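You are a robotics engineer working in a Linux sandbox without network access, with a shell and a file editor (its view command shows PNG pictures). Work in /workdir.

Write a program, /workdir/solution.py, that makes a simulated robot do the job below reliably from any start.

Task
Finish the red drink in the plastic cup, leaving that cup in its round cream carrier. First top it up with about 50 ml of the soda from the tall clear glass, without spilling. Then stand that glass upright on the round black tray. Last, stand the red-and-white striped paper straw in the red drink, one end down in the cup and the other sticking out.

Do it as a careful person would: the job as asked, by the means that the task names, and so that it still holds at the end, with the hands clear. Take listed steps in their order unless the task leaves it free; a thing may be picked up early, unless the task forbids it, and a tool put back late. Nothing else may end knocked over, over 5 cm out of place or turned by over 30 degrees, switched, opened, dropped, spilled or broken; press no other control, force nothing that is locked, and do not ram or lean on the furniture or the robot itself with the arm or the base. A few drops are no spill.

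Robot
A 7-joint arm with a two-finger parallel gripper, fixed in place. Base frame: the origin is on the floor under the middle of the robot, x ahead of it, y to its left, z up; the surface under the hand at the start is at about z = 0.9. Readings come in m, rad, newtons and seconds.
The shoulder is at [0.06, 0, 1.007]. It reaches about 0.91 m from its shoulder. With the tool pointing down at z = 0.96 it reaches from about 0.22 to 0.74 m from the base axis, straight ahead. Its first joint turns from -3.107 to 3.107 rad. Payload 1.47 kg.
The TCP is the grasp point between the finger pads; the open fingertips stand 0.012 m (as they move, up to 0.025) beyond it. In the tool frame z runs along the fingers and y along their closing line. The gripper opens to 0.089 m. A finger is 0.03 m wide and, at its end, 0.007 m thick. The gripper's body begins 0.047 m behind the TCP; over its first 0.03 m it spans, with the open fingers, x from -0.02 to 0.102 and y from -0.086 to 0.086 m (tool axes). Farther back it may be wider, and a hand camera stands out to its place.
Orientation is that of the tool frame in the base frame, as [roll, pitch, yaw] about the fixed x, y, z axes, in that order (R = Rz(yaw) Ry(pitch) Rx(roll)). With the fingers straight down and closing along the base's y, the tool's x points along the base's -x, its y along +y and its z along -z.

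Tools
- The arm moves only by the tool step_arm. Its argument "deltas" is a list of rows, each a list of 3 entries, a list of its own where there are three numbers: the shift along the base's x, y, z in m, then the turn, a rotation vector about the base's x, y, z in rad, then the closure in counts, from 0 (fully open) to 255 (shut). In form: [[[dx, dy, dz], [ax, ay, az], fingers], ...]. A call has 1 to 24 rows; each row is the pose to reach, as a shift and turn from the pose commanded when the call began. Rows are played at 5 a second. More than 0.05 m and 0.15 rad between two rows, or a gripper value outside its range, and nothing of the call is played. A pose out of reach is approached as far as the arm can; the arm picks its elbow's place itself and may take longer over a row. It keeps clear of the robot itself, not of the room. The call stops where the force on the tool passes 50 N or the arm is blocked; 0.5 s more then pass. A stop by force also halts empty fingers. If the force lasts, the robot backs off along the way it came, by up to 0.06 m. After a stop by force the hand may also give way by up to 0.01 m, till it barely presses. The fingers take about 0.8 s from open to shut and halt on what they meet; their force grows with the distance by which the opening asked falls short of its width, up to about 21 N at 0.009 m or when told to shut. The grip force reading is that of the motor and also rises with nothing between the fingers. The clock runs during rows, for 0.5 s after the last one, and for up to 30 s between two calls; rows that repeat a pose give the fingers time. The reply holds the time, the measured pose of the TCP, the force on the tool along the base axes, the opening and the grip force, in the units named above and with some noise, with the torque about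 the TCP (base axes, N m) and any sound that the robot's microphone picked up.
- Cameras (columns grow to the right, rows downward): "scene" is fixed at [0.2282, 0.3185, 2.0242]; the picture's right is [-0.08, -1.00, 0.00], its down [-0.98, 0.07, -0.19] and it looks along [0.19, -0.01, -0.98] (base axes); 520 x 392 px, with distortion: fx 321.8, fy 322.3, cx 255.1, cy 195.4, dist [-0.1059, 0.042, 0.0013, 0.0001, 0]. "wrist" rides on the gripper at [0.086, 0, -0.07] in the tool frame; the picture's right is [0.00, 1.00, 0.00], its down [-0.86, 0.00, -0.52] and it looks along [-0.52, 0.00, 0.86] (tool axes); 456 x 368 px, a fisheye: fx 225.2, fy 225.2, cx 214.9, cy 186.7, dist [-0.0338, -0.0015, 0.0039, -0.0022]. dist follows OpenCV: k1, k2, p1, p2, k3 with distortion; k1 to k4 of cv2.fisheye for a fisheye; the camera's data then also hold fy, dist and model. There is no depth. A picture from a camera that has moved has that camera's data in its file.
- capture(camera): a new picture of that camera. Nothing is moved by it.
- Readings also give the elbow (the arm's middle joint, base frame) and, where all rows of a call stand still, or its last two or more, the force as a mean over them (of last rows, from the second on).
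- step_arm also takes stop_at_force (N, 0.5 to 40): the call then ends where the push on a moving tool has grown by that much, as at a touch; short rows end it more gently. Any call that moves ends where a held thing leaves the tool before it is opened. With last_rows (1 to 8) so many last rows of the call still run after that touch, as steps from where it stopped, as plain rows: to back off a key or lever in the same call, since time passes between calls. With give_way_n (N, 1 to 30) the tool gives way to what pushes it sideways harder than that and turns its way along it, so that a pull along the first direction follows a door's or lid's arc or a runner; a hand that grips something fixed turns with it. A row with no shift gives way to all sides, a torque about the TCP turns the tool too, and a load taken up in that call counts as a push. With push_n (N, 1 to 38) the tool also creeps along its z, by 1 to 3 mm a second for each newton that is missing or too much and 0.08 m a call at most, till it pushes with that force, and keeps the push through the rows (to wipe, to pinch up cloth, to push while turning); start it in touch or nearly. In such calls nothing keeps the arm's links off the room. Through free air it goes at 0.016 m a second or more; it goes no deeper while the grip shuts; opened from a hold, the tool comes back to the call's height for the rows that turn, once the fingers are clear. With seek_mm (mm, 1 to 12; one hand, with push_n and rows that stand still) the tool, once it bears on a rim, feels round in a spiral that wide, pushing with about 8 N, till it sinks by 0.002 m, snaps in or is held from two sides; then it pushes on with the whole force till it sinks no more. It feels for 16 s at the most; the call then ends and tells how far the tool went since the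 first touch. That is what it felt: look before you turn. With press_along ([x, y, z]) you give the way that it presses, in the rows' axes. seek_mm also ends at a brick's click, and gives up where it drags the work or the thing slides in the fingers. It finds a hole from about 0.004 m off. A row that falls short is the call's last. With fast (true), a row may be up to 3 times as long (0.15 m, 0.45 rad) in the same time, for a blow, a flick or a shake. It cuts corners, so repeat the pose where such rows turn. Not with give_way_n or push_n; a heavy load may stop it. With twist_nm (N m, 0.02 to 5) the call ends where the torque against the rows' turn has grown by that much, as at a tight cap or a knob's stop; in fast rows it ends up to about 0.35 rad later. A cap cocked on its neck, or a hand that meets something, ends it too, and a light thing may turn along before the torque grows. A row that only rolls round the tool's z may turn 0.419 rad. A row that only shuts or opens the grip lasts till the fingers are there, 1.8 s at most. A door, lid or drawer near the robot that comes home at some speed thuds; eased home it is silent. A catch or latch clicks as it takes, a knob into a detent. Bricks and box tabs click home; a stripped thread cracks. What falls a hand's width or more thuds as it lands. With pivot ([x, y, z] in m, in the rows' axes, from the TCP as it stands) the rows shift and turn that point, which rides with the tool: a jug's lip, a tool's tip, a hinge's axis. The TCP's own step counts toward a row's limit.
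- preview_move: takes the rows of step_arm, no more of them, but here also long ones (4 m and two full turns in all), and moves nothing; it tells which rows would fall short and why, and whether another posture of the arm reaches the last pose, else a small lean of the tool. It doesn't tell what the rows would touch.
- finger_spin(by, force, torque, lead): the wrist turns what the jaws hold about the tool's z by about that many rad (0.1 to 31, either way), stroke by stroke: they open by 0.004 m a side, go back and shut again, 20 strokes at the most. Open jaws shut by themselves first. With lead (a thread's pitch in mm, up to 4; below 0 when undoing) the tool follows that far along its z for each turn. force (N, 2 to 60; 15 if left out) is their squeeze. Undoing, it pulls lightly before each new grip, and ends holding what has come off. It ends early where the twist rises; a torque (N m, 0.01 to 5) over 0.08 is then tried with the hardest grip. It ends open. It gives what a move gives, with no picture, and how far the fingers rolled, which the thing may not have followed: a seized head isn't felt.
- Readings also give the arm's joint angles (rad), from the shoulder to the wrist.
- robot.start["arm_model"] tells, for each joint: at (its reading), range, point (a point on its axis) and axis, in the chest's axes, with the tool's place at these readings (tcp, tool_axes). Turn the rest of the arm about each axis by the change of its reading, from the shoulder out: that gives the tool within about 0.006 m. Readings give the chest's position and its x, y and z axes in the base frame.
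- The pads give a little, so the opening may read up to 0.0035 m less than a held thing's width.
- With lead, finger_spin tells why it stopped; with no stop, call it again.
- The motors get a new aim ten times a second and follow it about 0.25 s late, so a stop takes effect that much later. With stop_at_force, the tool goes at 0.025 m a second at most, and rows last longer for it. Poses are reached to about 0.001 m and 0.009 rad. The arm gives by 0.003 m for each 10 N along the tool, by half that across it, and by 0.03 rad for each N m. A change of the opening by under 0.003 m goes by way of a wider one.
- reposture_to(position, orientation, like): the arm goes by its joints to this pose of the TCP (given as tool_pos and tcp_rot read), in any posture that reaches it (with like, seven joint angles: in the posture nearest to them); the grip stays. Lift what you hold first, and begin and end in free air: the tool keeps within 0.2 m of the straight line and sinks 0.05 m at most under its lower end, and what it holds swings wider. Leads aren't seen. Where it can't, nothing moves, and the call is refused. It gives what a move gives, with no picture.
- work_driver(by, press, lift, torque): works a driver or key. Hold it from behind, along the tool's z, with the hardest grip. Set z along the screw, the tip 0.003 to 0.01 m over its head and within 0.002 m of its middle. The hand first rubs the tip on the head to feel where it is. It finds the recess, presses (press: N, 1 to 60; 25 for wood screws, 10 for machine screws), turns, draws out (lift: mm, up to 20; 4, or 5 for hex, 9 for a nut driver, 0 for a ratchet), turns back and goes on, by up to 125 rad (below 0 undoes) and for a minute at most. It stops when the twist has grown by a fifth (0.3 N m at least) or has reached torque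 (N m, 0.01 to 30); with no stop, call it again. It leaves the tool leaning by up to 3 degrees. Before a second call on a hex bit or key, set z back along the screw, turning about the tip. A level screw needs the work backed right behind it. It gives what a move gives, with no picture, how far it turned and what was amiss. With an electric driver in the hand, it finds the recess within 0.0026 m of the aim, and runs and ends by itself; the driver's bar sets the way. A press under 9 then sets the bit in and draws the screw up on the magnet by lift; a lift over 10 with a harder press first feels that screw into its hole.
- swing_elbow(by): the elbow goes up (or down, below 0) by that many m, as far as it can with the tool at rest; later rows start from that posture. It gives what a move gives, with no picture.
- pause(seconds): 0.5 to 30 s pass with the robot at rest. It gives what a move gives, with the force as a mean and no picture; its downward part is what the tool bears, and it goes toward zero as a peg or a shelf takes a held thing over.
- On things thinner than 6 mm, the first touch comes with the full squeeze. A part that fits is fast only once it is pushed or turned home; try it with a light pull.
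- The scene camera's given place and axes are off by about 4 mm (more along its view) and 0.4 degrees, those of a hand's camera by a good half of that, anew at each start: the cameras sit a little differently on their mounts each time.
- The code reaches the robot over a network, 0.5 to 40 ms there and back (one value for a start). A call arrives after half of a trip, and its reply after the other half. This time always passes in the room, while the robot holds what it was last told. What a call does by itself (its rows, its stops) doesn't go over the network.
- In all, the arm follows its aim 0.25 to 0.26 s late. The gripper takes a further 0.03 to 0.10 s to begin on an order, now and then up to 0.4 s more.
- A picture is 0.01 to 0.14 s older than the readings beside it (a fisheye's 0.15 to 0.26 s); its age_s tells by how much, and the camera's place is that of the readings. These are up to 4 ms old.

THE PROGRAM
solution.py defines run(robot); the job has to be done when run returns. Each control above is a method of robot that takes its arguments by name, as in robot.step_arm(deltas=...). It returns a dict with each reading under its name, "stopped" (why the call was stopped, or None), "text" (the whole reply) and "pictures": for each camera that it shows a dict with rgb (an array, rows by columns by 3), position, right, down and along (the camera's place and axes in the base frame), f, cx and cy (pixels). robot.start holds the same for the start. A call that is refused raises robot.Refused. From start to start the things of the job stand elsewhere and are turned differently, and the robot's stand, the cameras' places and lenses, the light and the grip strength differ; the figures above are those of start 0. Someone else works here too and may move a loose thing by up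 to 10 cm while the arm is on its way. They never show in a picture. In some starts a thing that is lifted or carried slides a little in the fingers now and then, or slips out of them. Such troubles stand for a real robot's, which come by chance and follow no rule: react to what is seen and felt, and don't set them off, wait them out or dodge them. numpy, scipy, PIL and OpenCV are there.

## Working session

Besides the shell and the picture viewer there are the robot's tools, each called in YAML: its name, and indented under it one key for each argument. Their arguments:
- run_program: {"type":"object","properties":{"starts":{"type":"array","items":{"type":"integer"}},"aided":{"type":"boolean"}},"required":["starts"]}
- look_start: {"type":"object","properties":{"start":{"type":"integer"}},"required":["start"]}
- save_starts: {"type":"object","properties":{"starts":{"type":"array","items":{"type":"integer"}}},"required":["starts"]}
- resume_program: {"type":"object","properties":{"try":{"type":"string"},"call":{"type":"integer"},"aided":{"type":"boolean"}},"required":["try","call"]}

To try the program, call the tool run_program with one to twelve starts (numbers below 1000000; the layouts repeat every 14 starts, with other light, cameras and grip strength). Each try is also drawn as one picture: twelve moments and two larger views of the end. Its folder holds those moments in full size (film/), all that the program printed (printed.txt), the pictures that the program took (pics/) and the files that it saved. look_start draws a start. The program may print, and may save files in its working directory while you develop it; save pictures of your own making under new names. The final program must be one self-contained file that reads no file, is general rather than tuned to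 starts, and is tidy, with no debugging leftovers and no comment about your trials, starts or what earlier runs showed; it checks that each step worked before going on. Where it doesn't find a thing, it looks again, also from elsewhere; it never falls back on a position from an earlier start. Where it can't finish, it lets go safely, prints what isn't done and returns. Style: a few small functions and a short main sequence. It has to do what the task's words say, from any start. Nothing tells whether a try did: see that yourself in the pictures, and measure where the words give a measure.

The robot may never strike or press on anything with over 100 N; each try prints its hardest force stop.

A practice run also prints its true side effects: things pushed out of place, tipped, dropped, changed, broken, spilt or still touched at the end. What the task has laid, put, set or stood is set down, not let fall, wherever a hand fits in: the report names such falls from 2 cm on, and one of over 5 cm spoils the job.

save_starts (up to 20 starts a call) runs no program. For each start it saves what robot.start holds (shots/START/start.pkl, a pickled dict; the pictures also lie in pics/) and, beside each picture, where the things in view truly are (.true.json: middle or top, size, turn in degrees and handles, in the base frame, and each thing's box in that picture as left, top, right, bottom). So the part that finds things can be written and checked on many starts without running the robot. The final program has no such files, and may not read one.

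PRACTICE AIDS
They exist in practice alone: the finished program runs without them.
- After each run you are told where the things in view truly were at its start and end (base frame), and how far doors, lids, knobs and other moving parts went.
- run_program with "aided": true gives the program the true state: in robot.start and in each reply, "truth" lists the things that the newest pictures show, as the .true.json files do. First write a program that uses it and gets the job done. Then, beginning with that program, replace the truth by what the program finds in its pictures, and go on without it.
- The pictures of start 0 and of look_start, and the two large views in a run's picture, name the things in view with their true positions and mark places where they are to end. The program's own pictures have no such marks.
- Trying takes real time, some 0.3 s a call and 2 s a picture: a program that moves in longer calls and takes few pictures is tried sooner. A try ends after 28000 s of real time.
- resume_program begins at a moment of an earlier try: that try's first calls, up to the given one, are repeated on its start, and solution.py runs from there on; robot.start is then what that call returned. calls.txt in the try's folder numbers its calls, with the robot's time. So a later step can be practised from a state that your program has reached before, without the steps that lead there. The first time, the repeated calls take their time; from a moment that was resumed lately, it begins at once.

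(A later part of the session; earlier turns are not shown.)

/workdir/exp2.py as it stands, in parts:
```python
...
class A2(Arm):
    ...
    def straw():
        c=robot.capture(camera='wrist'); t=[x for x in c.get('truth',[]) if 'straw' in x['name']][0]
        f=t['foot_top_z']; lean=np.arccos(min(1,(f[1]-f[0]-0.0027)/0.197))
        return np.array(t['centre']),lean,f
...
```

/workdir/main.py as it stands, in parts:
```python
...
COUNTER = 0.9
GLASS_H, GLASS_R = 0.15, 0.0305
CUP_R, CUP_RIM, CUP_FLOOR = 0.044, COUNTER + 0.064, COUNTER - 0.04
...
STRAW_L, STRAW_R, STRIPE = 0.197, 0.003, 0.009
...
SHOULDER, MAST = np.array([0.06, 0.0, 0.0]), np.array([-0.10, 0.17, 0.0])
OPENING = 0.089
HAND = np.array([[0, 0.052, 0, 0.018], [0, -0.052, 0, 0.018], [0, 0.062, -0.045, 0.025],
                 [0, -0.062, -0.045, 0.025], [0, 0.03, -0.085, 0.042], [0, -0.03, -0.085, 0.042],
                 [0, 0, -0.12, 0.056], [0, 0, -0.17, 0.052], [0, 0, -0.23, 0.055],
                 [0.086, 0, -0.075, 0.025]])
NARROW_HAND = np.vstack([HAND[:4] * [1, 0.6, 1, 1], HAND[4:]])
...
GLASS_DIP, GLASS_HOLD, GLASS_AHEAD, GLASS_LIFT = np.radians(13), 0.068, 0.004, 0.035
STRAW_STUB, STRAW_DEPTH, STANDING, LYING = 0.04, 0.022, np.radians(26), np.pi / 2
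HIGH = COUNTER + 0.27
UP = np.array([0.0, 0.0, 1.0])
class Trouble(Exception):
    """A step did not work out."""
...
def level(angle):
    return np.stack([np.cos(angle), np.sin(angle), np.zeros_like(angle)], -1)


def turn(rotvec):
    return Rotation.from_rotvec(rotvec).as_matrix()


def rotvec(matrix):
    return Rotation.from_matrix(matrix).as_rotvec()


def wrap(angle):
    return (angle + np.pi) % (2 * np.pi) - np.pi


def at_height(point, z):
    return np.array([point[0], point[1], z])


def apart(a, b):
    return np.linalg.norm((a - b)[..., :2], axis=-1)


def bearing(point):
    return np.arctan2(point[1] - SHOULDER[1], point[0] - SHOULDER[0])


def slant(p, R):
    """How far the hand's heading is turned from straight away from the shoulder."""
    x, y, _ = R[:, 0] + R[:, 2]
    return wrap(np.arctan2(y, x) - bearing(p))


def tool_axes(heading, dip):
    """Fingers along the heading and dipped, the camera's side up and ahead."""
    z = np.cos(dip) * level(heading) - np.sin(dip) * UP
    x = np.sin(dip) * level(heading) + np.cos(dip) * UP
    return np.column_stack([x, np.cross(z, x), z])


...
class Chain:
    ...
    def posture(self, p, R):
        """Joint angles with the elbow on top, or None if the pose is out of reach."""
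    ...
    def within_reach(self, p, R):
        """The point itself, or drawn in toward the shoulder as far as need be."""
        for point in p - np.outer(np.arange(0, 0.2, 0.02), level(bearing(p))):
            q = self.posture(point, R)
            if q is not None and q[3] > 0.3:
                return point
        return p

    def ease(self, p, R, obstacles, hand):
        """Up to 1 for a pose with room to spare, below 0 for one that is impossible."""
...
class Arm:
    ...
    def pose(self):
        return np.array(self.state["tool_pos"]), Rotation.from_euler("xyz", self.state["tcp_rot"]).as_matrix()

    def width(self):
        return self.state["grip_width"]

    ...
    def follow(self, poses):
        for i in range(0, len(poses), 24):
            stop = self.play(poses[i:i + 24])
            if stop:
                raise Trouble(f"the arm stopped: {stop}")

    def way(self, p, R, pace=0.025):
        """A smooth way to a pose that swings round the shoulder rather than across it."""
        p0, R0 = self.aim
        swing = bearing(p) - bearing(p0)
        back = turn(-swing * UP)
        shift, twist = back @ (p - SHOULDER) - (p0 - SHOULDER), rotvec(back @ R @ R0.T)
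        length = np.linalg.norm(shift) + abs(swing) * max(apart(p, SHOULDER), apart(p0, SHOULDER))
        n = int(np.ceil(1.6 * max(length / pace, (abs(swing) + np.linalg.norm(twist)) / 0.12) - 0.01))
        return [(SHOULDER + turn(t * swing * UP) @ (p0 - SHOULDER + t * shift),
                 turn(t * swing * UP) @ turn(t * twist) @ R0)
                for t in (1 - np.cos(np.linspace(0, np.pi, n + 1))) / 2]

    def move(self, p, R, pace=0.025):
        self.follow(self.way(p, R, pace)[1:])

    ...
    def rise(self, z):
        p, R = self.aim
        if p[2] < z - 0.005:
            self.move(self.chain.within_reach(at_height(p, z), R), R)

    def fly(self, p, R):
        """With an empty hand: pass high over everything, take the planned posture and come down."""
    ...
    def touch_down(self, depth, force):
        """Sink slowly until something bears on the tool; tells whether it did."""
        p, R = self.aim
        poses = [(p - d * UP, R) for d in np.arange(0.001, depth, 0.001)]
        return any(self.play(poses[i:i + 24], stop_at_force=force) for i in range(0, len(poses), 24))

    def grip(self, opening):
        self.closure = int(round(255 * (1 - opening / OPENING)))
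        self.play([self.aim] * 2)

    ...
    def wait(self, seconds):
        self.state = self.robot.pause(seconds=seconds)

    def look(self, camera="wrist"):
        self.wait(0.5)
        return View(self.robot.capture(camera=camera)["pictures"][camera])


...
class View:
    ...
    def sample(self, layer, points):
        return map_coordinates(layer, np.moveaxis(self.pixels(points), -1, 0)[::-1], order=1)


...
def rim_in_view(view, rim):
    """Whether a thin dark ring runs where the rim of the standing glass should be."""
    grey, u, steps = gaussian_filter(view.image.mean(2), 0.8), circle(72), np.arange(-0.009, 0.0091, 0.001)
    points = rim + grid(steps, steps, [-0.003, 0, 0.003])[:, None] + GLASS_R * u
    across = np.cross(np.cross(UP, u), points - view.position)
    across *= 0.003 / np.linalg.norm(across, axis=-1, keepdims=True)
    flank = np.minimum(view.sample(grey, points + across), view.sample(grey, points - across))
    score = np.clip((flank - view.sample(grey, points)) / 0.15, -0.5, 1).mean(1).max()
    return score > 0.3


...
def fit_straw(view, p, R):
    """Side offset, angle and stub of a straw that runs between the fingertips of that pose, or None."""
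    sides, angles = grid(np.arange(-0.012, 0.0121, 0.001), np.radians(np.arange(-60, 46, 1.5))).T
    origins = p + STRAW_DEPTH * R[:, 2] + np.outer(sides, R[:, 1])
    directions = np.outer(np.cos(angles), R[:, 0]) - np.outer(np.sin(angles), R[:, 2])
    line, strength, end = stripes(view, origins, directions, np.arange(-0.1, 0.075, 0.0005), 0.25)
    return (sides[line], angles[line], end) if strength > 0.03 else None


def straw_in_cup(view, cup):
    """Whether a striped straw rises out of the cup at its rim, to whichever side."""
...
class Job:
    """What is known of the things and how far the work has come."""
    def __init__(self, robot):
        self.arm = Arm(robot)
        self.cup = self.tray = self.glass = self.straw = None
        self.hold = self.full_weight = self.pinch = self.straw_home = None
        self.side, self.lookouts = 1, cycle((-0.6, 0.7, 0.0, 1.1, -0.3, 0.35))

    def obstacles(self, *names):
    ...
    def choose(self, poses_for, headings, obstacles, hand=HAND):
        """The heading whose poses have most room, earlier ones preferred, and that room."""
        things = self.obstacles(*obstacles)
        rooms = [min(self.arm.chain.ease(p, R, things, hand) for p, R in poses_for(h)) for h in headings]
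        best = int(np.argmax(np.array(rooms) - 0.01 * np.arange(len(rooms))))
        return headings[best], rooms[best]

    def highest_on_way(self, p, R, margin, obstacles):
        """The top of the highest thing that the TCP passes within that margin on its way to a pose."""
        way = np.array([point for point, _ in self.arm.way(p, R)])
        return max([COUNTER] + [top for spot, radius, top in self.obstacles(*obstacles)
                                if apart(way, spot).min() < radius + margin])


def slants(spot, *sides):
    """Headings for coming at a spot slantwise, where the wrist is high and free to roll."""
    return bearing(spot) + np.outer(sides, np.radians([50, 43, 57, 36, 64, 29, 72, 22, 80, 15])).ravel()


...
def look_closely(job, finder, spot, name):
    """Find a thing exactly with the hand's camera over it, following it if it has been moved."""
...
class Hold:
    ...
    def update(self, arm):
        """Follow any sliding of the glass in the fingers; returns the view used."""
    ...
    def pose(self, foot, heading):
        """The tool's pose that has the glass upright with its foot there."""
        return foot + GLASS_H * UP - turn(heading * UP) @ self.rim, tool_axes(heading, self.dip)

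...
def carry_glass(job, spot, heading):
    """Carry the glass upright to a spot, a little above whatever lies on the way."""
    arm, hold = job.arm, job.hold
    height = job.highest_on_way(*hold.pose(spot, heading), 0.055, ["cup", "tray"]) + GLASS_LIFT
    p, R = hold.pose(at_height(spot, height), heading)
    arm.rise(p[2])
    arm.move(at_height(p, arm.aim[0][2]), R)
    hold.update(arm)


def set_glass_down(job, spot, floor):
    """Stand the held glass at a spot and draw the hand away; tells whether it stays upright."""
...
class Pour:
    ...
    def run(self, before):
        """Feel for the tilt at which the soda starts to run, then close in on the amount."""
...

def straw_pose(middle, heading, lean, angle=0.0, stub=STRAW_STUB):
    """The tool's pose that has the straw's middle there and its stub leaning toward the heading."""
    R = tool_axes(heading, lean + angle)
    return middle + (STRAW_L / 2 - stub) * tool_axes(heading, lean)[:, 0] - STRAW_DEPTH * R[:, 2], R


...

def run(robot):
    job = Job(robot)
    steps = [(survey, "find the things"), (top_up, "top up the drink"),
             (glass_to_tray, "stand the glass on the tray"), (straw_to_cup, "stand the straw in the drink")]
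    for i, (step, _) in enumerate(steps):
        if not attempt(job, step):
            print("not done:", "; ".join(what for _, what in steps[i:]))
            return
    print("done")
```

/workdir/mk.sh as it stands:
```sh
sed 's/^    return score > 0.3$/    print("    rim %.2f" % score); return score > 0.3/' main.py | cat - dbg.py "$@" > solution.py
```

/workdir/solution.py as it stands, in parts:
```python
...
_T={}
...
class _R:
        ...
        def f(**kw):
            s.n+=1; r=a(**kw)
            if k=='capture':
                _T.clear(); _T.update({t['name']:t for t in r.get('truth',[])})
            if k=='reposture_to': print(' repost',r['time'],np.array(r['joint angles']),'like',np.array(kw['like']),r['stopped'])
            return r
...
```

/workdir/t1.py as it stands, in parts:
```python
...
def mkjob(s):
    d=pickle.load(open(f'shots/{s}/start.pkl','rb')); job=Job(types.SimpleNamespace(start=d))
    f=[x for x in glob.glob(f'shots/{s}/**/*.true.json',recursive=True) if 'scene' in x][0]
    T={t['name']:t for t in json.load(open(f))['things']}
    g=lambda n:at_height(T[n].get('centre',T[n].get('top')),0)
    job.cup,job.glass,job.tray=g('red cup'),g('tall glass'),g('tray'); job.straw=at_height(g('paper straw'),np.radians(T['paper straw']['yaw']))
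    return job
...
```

View /tmp/m.png

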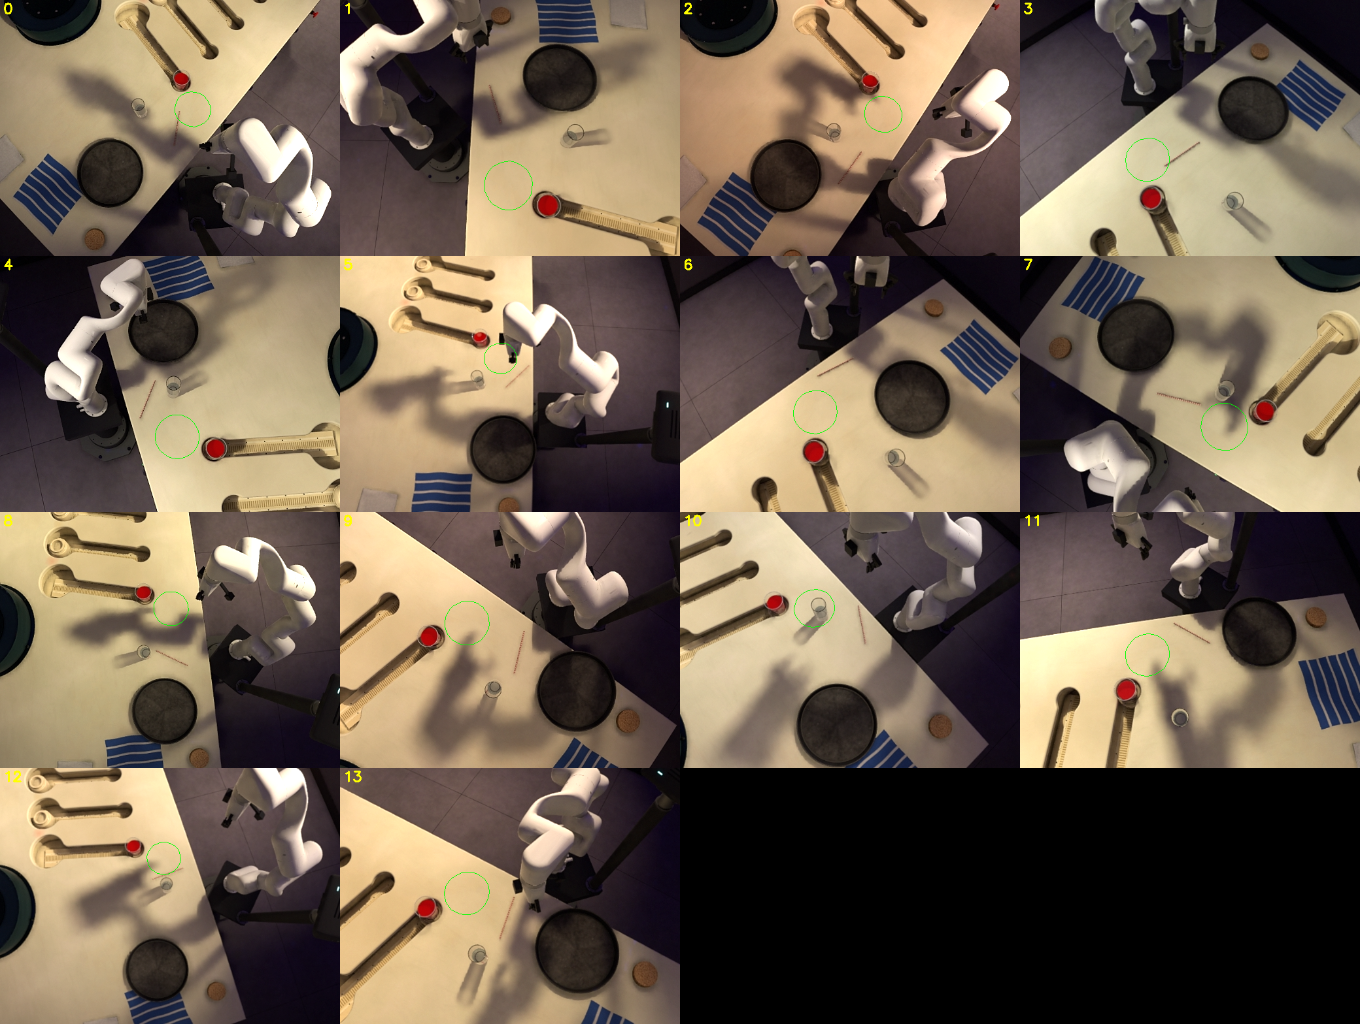

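```bash
cd /workdir && grep -A2 "check_pinch wrist" runs/014_*/log.txt | grep -c "fit_straw -> None"; grep -c "check_pinch wrist" runs/014_*/log.txt | tr '\n' ' '; python3 - <<'E'
s=open('main.py').read()
def rep(a,b):
    global s
    assert s.count(a)==1,(s.count(a),a)
    s=s.replace(a,b)
rep("STRAW_STUB, STRAW_DEPTH, STANDING, LYING = 0.04, 0.022, np.radians(26), np.pi / 2",
    "STRAW_STUB, STRAW_DEPTH, STRAW_LEAN = 0.04, 0.022, np.radians(26)")
rep('''    """Whether a thin dark ring runs where the rim of the standing glass should be."""''',
    '''    """Whether a thin dark ring runs where the glass's rim should be, as far as the ground behind it is light."""''')
rep('''    score = np.clip((flank - view.sample(grey, points)) / 0.15, -0.5, 1).mean(1).max()
    return score > 0.3
''','''    line, light = np.clip((flank - view.sample(grey, points)) / 0.15, -0.5, 1), flank > np.percentile(grey, 85) - 0.8
    score = ((line * light).sum(1) / np.maximum(light.sum(1), 30)).max()
    return score > 0.33
''')
rep("np.radians(np.arange(-60, 46, 1.5))","np.radians(np.arange(-66, 55, 1.5))")
rep("np.arange(-0.1, 0.075, 0.0005), 0.25)","np.arange(-0.1, 0.085, 0.0005), 0.35)")
rep('''        self.hold = self.full_weight = self.pinch = self.straw_home = None
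        self.side, self.lookouts = 1, cycle((-0.6, 0.7, 0.0, 1.1, -0.3, 0.35))
''','''        self.hold = self.full_weight = self.pinch = None
        self.side, self.straw_taken, self.lookouts = 1, False, cycle((-0.6, 0.7, 0.0, 1.1, -0.3, 0.35))
''')
rep('''    """Carry the glass upright to a spot, a little above whatever lies on the way."""
    arm, hold = job.arm, job.hold
    height = job.highest_on_way(*hold.pose(spot, heading), 0.055, ["cup", "tray"]) + GLASS_LIFT
    p, R = hold.pose(at_height(spot, height), heading)
    arm.rise(p[2])
    arm.move(at_height(p, arm.aim[0][2]), R)
    hold.update(arm)
''','''    """Carry the glass upright to a spot by short legs, a little above whatever lies on the way."""
    arm, hold = job.arm, job.hold
    for legs_left in range(int(apart(arm.aim[0], spot) / 0.1) + 1, 0, -1):
        p, R = arm.between(*hold.pose(spot, heading), 1 / legs_left)
        foot = job.highest_on_way(p, R, 0.055, ["cup", "tray"]) + GLASS_LIFT
        arm.rise(foot + GLASS_H - hold.rim[2])
        arm.move(at_height(p, arm.aim[0][2]), R)
        hold.update(arm)
''')
rep('''    def way(self, p, R, pace=0.025):
        """A smooth way to a pose that swings round the shoulder rather than across it."""
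        p0, R0 = self.aim
        swing = bearing(p) - bearing(p0)
        back = turn(-swing * UP)
        shift, twist = back @ (p - SHOULDER) - (p0 - SHOULDER), rotvec(back @ R @ R0.T)
        length = np.linalg.norm(shift) + abs(swing) * max(apart(p, SHOULDER), apart(p0, SHOULDER))
        n = int(np.ceil(1.6 * max(length / pace, (abs(swing) + np.linalg.norm(twist)) / 0.12) - 0.01))
        return [(SHOULDER + turn(t * swing * UP) @ (p0 - SHOULDER + t * shift),
                 turn(t * swing * UP) @ turn(t * twist) @ R0)
                for t in (1 - np.cos(np.linspace(0, np.pi, n + 1))) / 2]
''','''    def split(self, p, R):
        """The move to a pose as a swing round the shoulder, and the shift and twist that are then left."""
        p0, R0 = self.aim
        swing = bearing(p) - bearing(p0)
        back = turn(-swing * UP)
        return swing, back @ (p - SHOULDER) - (p0 - SHOULDER), rotvec(back @ R @ R0.T)

    def between(self, p, R, share):
        (p0, R0), (swing, shift, twist) = self.aim, self.split(p, R)
        swung = turn(share * swing * UP)
        return SHOULDER + swung @ (p0 - SHOULDER + share * shift), swung @ turn(share * twist) @ R0

    def way(self, p, R, pace=0.025):
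        """Rows that start and stop smoothly, at most `pace` apart."""
        swing, shift, twist = self.split(p, R)
        length = np.linalg.norm(shift) + abs(swing) * max(apart(p, SHOULDER), apart(self.aim[0], SHOULDER))
        n = int(np.ceil(1.6 * max(length / pace, (abs(swing) + np.linalg.norm(twist)) / 0.12) - 0.01))
        return [self.between(p, R, share) for share in (1 - np.cos(np.linspace(0, np.pi, n + 1))) / 2]
''')
a=s.index("def straw_pose("); b=s.index("def run(robot):")
s=s[:a]+'''def lying_pose(middle, heading, angle=0.0, stub=STRAW_STUB):
    """The tool's pose that has the straw level, its middle there and its stub toward the heading."""
    R = tool_axes(heading, np.pi / 2 + angle)
    return middle + (STRAW_L / 2 - stub) * level(heading) - STRAW_DEPTH * R[:, 2], R


def upright_pose(spot, heading, lean=0.0, angle=0.0, stub=STRAW_STUB):
    """The pose with level fingers that has the straw upright on a spot, or leaning across it to the near side."""
    R = turn(-np.sign(wrap(heading - bearing(spot))) * lean * level(heading)) @ tool_axes(heading, max(angle, 0.0))
    along = np.cos(angle) * R[:, 0] - np.sin(angle) * R[:, 2]
    return spot - 0.04 * at_height(along, 0.0) + (STRAW_L - stub) * along - STRAW_DEPTH * R[:, 2], R


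def clear_spot(job):
    """Free counter between the cup and the tray, within easy reach."""
    spot = job.cup + (job.tray - job.cup) / 3
    return at_height(SHOULDER + min(apart(spot, SHOULDER), 0.56) * level(bearing(spot)), COUNTER + STRAW_R)


def plan_pinch(job, middle):
    """Heading and angle for a pinch near an end of the straw, with the fingers as upright as the reach allows."""
    ends = sorted(job.straw[2] + np.array([0, np.pi]), key=lambda h: abs(wrap(h - bearing(middle))))
    for obstacles in (["cup", "glass", "tray"], ["cup", "glass"]):
        for angle in np.radians([0, 15, -15, 30, -30]):
            poses = lambda h: [lying_pose(middle + lift * UP, h, angle) for lift in (0, 0.04)]
            heading, room = job.choose(poses, ends, obstacles, NARROW_HAND)
            if room > 0.1:
                return heading, angle
    raise Trouble("there is no room for the hand at the straw")


def check_pinch(job):
    """Measure how the straw sits in the fingers, and insist that it sits square."""
    arm = job.arm
    fit = fit_straw(arm.look(), *arm.pose())
    if not 0.003 < arm.width() < 0.01:
        raise Trouble("the straw is not in the fingers")
    if fit:
        job.pinch = fit[1], max(fit[2], 0.01)
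    if not fit or abs(job.pinch[0]) > np.radians(11) or abs(job.pinch[1] - STRAW_STUB) > 0.022:
        raise Trouble("the straw does not sit square in the fingers")


def take_straw(job):
    arm = job.arm
    job.straw = look_closely(job, find_straw, job.straw, "straw")
    middle = at_height(job.straw, COUNTER + STRAW_R)
    heading, angle = plan_pinch(job, middle)
    p, R = lying_pose(middle, heading, angle)
    arm.grip(0.03)
    arm.fly(p + 0.04 * UP, R)
    fit = fit_straw(arm.look(), p, R)
    if fit is None or fit[2] < -0.02:
        raise Trouble("the straw has been moved")
    side, angle, stub = fit
    arm.shift(side * R[:, 1] + (stub - STRAW_STUB) * level(heading))
    if arm.touch_down(0.055, 3.0):
        arm.shift(0.001 * UP)
    arm.grip(0.001)
    job.pinch, job.straw_taken = (angle, STRAW_STUB), True
    arm.shift(0.04 * UP, pace=0.01)
    check_pinch(job)


def carry_straw(job, middle, heading):
    """Carry the straw level and low, so that it falls softly if it slips, but over all that is in the way."""
    arm = job.arm
    p, R = lying_pose(middle, heading, *job.pinch)
    height = max(job.highest_on_way(p, R, 0.19, ["glass"]), CUP_RIM) + 0.055
    arm.rise(height)
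    halfway = at_height(arm.between(p, R, 0.5)[0], height)
    half_turned = tool_axes(bearing(halfway) + (slant(*arm.aim) + slant(p, R)) / 2, np.pi / 2 + job.pinch[0])
    arm.move(arm.chain.within_reach(halfway, half_turned), half_turned)
    arm.move(at_height(p, height), R)


def lay_straw_down(job):
    """Lay the held straw on free counter, where it can be pinched afresh."""
    arm, middle = job.arm, clear_spot(job)
    if arm.aim[1][2, 2] > -0.4:
        arm.rise(CUP_RIM + STRAW_L)
        arm.move(at_height(middle, arm.aim[0][2]), arm.aim[1])
    poses = lambda h: [lying_pose(middle + 0.035 * UP, h, *job.pinch)]
    heading = job.choose(poses, slants(middle, 1, -1), ["cup", "glass", "tray"], NARROW_HAND)[0]
    carry_straw(job, middle, heading)
    arm.move(*poses(heading)[0])
    arm.touch_down(0.05, 3.0)
    arm.grip(0.03)
    job.straw = middle


def stand_straw(job, heading):
    """Raise the straw upright, lower it to the cup's bottom, lean it to the rim and let go."""
    arm, spot = job.arm, clear_spot(job)
    first_heading = heading + bearing(spot) - bearing(job.cup)
    carry_straw(job, spot, first_heading)
    for end, h, pace in ((at_height(spot, CUP_RIM + 0.02), first_heading, 0.02),
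                         (at_height(job.cup, CUP_RIM + 0.02), heading, 0.02),
                         (at_height(job.cup, CUP_FLOOR + 0.02), heading, 0.012)):
        check_pinch(job)
        arm.move(*upright_pose(end, h, 0.0, *job.pinch), pace)
    before = arm.aim[0]
    if not arm.touch_down(0.035, 3.0):
        raise Trouble("the straw does not find the bottom of the cup")
    end = end + arm.aim[0] - before + 0.003 * UP
    arm.follow([upright_pose(end, heading, lean, *job.pinch) for lean in np.linspace(0, STRAW_LEAN, 18)])
    arm.grip(0.04)
    job.pinch, job.straw = None, job.cup
    arm.shift(-0.06 * arm.aim[1][:, 2])


def straw_stands(job, heading):
    arm = job.arm
    arm.rise(HIGH)
    arm.grip(OPENING)
    arm.fly(at_height(job.cup - 0.085 * level(heading), COUNTER + 0.19), tool_axes(heading, np.radians(30)))
    view = arm.look()
    arm.rise(HIGH)
    return straw_in_cup(view, job.cup)


def straw_to_cup(job):
    job.cup = look_closely(job, find_cup, job.cup, "cup")
    poses = lambda h: [upright_pose(at_height(job.cup, z), h, lean)
                       for z, lean in ((CUP_RIM + 0.02, 0.0), (CUP_FLOOR, STRAW_LEAN))]
    heading = job.choose(poses, slants(job.cup, 1, -1), ["tray", "glass"])[0]
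    if job.straw_taken and straw_stands(job, heading):
        return
    take_straw(job)
    stand_straw(job, heading)
    if not straw_stands(job, heading):
        raise Trouble("the straw does not stand in the cup")


# ---------------------------------------------------------------- the sequence

def let_go(job):
    """Set down whatever is in the hand, and lift the hand clear."""
    arm = job.arm
    if job.hold and arm.width() > 0.05:
        set_glass_down(job, job.glass, COUNTER)
    elif job.pinch and arm.width() > 0.003:
        lay_straw_down(job)
    elif job.pinch:
        job.straw = arm.aim[0]
    job.hold = job.pinch = None
    arm.grip(OPENING if arm.width() > 0.045 else 0.03)
    arm.rise(HIGH)
    arm.grip(OPENING)


def attempt(job, step, tries=14):
    """Do a step, starting it afresh with an empty hand after trouble; tells whether it worked."""
    for _ in range(tries):
        try:
            step(job)
            return True
        except (Trouble, job.arm.robot.Refused) as trouble:
            print(f"{step.__name__}: {trouble}")
            if step is not let_go and not attempt(job, let_go, 4):
                break
    return False


'''+s[b:]
open('main.py','w').write(s)
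E
sed -i 's/score > 0.3\$/score > 0.33$/; s/return score > 0.3\/'"'"'/return score > 0.33\/'"'"'/' mk.sh; cat mk.sh
cat > t8.py <<'E'
from t1 import *
for s in range(14):
    job=mkjob(s); job.glass=job.tray; ch=job.arm.chain
    poses = lambda h: [upright_pose(at_height(job.cup, z), h, lean) for z, lean in ((CUP_RIM + 0.02, 0.0), (CUP_FLOOR, STRAW_LEAN))]
    h,r=job.choose(poses, slants(job.cup, 1, -1), ["tray", "glass"])
    spot=clear_spot(job); h1=h+bearing(spot)-bearing(job.cup); ob=job.obstacles('cup','tray','glass')
    a=lying_pose(at_height(spot,0.997),h1); b=upright_pose(at_height(spot,CUP_RIM+0.02),h1); job.arm.aim=a
    print(s,spot,'slant %3.0f room %.2f'%(np.degrees(h-bearing(job.cup)),r),np.array([ch.ease(*job.arm.between(*b,t),ob,HAND) for t in (0,.33,.66,1)]),ch.posture(*poses(h)[0]),ch.posture(*poses(h)[1]),poses(h)[1][0])
E
python3 t8.py
```

```text
0
runs/014_start0/log.txt:5 runs/014_start1/log.txt:5 runs/014_start10/log.txt:5 runs/014_start11/log.txt:6 runs/014_start12/log.txt:5 runs/014_start13/log.txt:5 runs/014_start2/log.txt:0 runs/014_start3/log.txt:5 runs/014_start4/log.txt:5 runs/014_start7/log.txt:7 runs/014_start8/log.txt:5 runs/014_start9/log.txt:5 sed 's/^    return score > 0.33$/    print("    rim %.2f" % score); return score > 0.33/' main.py | cat - dbg.py "$@" > solution.py
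0 [0.52 0.32 0.9 ] slant  80 room 1.00 [1. 1. 1. 1.] [-0.12  0.9   0.    0.86  1.52  1.81 -1.77] [-0.14  0.81  0.    1.35  1.42  1.79 -2.63] [0.66 0.18 1.  ]
1 [0.52 0.31 0.9 ] slant  80 room 1.00 [1. 1. 1. 1.] [-0.12  0.91  0.    0.86  1.52  1.81 -1.77] [-0.13  0.81  0.    1.35  1.42  1.79 -2.63] [0.66 0.18 1.  ]
2 [0.52 0.32 0.9 ] slant  80 room 0.84 [1. 1. 1. 1.] [-0.19  0.69  0.    1.2   1.48  1.83 -1.9 ] [-0.2   0.68  0.    1.57  1.38  1.8  -2.72] [0.62 0.14 1.  ]
3 [0.55 0.28 0.9 ] slant  80 room 0.96 [1. 1. 1. 1.] [-0.23  0.81  0.    1.02  1.5   1.82 -1.83] [-0.25  0.75  0.    1.44  1.41  1.79 -2.67] [0.66 0.11 1.  ]
4 [ 0.53 -0.2   0.9 ] slant  80 room 0.82 [1. 1. 1. 1.] [-1.15  0.68  0.    1.21  1.48  1.84 -1.91] [-1.17  0.67  0.    1.58  1.38  1.8  -2.72] [ 0.5  -0.38  1.  ]
5 [ 0.49 -0.2   0.9 ] slant  80 room 0.83 [1. 1. 1. 1.] [-1.15  0.68  0.    1.21  1.48  1.84 -1.91] [-1.17  0.67  0.    1.58  1.38  1.8  -2.72] [ 0.5  -0.38  1.  ]
6 [0.58 0.21 0.9 ] slant  72 room 0.92 [1. 1. 1. 1.] [-0.27  0.74  0.    1.12  1.54  1.66 -1.86] [-0.27  0.71  0.    1.52  1.51  1.65 -2.68] [0.69 0.09 1.  ]
7 [0.56 0.24 0.9 ] slant  72 room 0.92 [1. 1. 1. 1.] [-0.27  0.74  0.    1.12  1.54  1.66 -1.86] [-0.27  0.71  0.    1.52  1.51  1.65 -2.68] [0.69 0.09 1.  ]
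8 [0.54 0.28 0.9 ] slant  80 room 0.96 [1. 1. 1. 1.] [-0.23  0.81  0.    1.02  1.5   1.82 -1.83] [-0.25  0.75  0.    1.44  1.41  1.79 -2.67] [0.66 0.11 1.  ]
9 [0.51 0.25 0.9 ] slant  80 room 0.96 [1. 1. 1. 1.] [-0.23  0.81  0.    1.02  1.5   1.82 -1.83] [-0.25  0.75  0.    1.44  1.41  1.79 -2.67] [0.66 0.11 1.  ]
10 [ 0.57 -0.24  0.9 ] slant  80 room 0.99 [1. 1. 1. 1.] [-1.19  0.83  0.    0.98  1.51  1.82 -1.82] [-1.21  0.77  0.    1.42  1.41  1.79 -2.66] [ 0.5  -0.43  1.  ]
11 [0.52 0.24 0.9 ] slant  80 room 0.96 [1. 1. 1. 1.] [-0.23  0.8   0.    1.02  1.5   1.82 -1.83] [-0.25  0.75  0.    1.45  1.41  1.8  -2.67] [0.66 0.11 1.  ]
12 [0.53 0.3  0.9 ] slant  80 room 0.96 [1. 1. 1. 1.] [-0.23  0.81  0.    1.02  1.5   1.82 -1.83] [-0.25  0.75  0.    1.44  1.41  1.79 -2.67] [0.66 0.11 1.  ]
13 [0.52 0.24 0.9 ] slant  80 room 0.96 [1. 1. 1. 1.] [-0.23  0.81  0.    1.02  1.5   1.82 -1.83] [-0.25  0.75  0.    1.44  1.41  1.79 -2.67] [0.66 0.11 1.  ]
```

```bash
cd /workdir && python3 - <<'E'
s=open('main.py').read()
a=s.index("def stand_straw("); b=s.index("def straw_stands(")
s=s[:a]+'''def bring_straw(job, heading):
    """Raise the straw upright over free counter, then bring it over the cup."""
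    spot = clear_spot(job)
    first_heading = heading + bearing(spot) - bearing(job.cup)
    carry_straw(job, spot, first_heading)
    for place, h in ((spot, first_heading), (job.cup, heading)):
        check_pinch(job)
        job.arm.move(*upright_pose(at_height(place, CUP_RIM + 0.02), h, 0.0, *job.pinch), pace=0.02)
    check_pinch(job)


def stand_straw(job, heading):
    """Lower the straw to the cup's bottom, lean it to the rim and let go."""
    arm, end = job.arm, at_height(job.cup, CUP_FLOOR + 0.02)
    p, R = upright_pose(end, heading, 0.0, *job.pinch)
    arm.move(p, R, pace=0.012)
    if not arm.touch_down(0.035, 3.0):
        raise Trouble("the straw does not find the bottom of the cup")
    end = end + arm.aim[0] - p + 0.003 * UP
    arm.follow([upright_pose(end, heading, lean, *job.pinch) for lean in np.linspace(0, STRAW_LEAN, 18)])
    arm.grip(0.04)
    job.pinch, job.straw = None, job.cup
    arm.shift(-0.06 * arm.aim[1][:, 2])


'''+s[b:]
s=s.replace("    take_straw(job)\n    stand_straw(job, heading)","    take_straw(job)\n    bring_straw(job, heading)\n    stand_straw(job, heading)")
open('main.py','w').write(s)
E
cat > exp3.py <<'E'

# ======== experiment: straw cycles, forced drops
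_H={}
_ss=stand_straw
def stand_straw(job,h):
    _H['h']=h; _ss(job,h)
def _truth(job):
    job.arm.look(); t=_T.get('paper straw')
    if t is None:
        job.arm.look('scene'); t=_T.get('paper straw')
    if t is None: return None,None
    c=np.array(t['centre']); f=t['foot_top_z']; lean=np.arccos(np.clip((f[1]-f[0]-0.003)/0.197,0,1)); u=level(np.radians(t['yaw']))
    u=u if u@(c-job.cup)>0 else -u
    return c,np.sin(lean)*u+np.cos(lean)*UP
def _stands(job,c): return c is not None and apart(c,job.cup)<0.035 and abs(c[2]-0.95)<0.012
def _regrasp(job,c,d,far):
    arm=job.arm; z=level(_H['h']); y=np.cross(z,d); y/=np.linalg.norm(y); R=np.column_stack([np.cross(y,z),y,z])
    p=c+0.0585*d-0.0222*z
    if far:
        arm.grip(0.05); q,Q=upright_pose(at_height(job.cup,CUP_FLOOR+0.02),_H['h']); arm.fly(q-0.1*z,Q); arm.move(p-0.07*z,R)
    arm.move(p,R); arm.grip(0.001); job.pinch=(-np.arcsin(d@z),STRAW_STUB)
    if arm.width()<0.003: raise Trouble('exp: missed')
    arm.move(*upright_pose(at_height(job.cup,CUP_FLOOR+0.02),_H['h'],0,*job.pinch),pace=0.012)
def _drop(job):
    job.arm.grip(0.02); job.arm.grip(0.001)
def _run(robot):
    job=Job(robot); arm=job.arm; rng=np.random.default_rng(int(robot.start['tool_pos'][0]*1e4)+SEED)
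    attempt(job,survey); job.cup=look_closely(job,find_cup,job.cup,'cup'); print('tray',attempt(job,glass_to_tray))
    n=0
    while arm.state['time']<TMAX:
        ok=attempt(job,straw_to_cup,6); c,d=_truth(job); print('T%.0f result'%arm.state['time'],ok,'truly',_stands(job,c),c,d)
        if not _stands(job,c) or 'h' not in _H: return
        try:
            for i in range(NSHORT):
                _regrasp(job,c,d,i==0); stand_straw(job,_H['h']); c,d=_truth(job); n+=1
                print('    short',_stands(job,c),c-job.cup,d)
                if not _stands(job,c): raise Trouble('exp: TOPPLED after %d'%n)
            _regrasp(job,c,d,NSHORT==0); h=_H['h']; spot=clear_spot(job); h1=h+bearing(spot)-bearing(job.cup)
            arm.move(*upright_pose(at_height(job.cup,CUP_RIM+0.02),h,0,*job.pinch),pace=0.015)
            kind=rng.choice(KINDS); t=rng.uniform(0,1)
            goal=upright_pose(at_height(spot,CUP_RIM+0.02),h1,0,*job.pinch)
            if kind=='transit': arm.move(*arm.between(*goal,0.7*t))
            else:
                arm.move(*goal); goal=lying_pose(at_height(spot,0.997),h1,*job.pinch)
                if kind=='turn': arm.move(*arm.between(*goal,0.8*t))
                else:
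                    arm.move(*goal); az=bearing(job.cup)+np.radians(75+130*t)
                    m=at_height(job.cup+0.07*level(az),CUP_RIM+0.012); carry_straw(job,m,az); arm.move(*lying_pose(m,az,*job.pinch))
            _drop(job); arm.wait(2); c,d=_truth(job); print('forced',kind,'%.2f'%t,'->',c,d,'n',n)
        except Trouble as e: print('exp trouble',e)
        attempt(job,let_go,4)
SEED,TMAX,NSHORT,KINDS=1,720,4,['transit','turn','rim']
E
./mk.sh exp3.py; python3 -m pyflakes solution.py 2>/dev/null | head; python3 -c "import solution"
```

```text
(no output)
```

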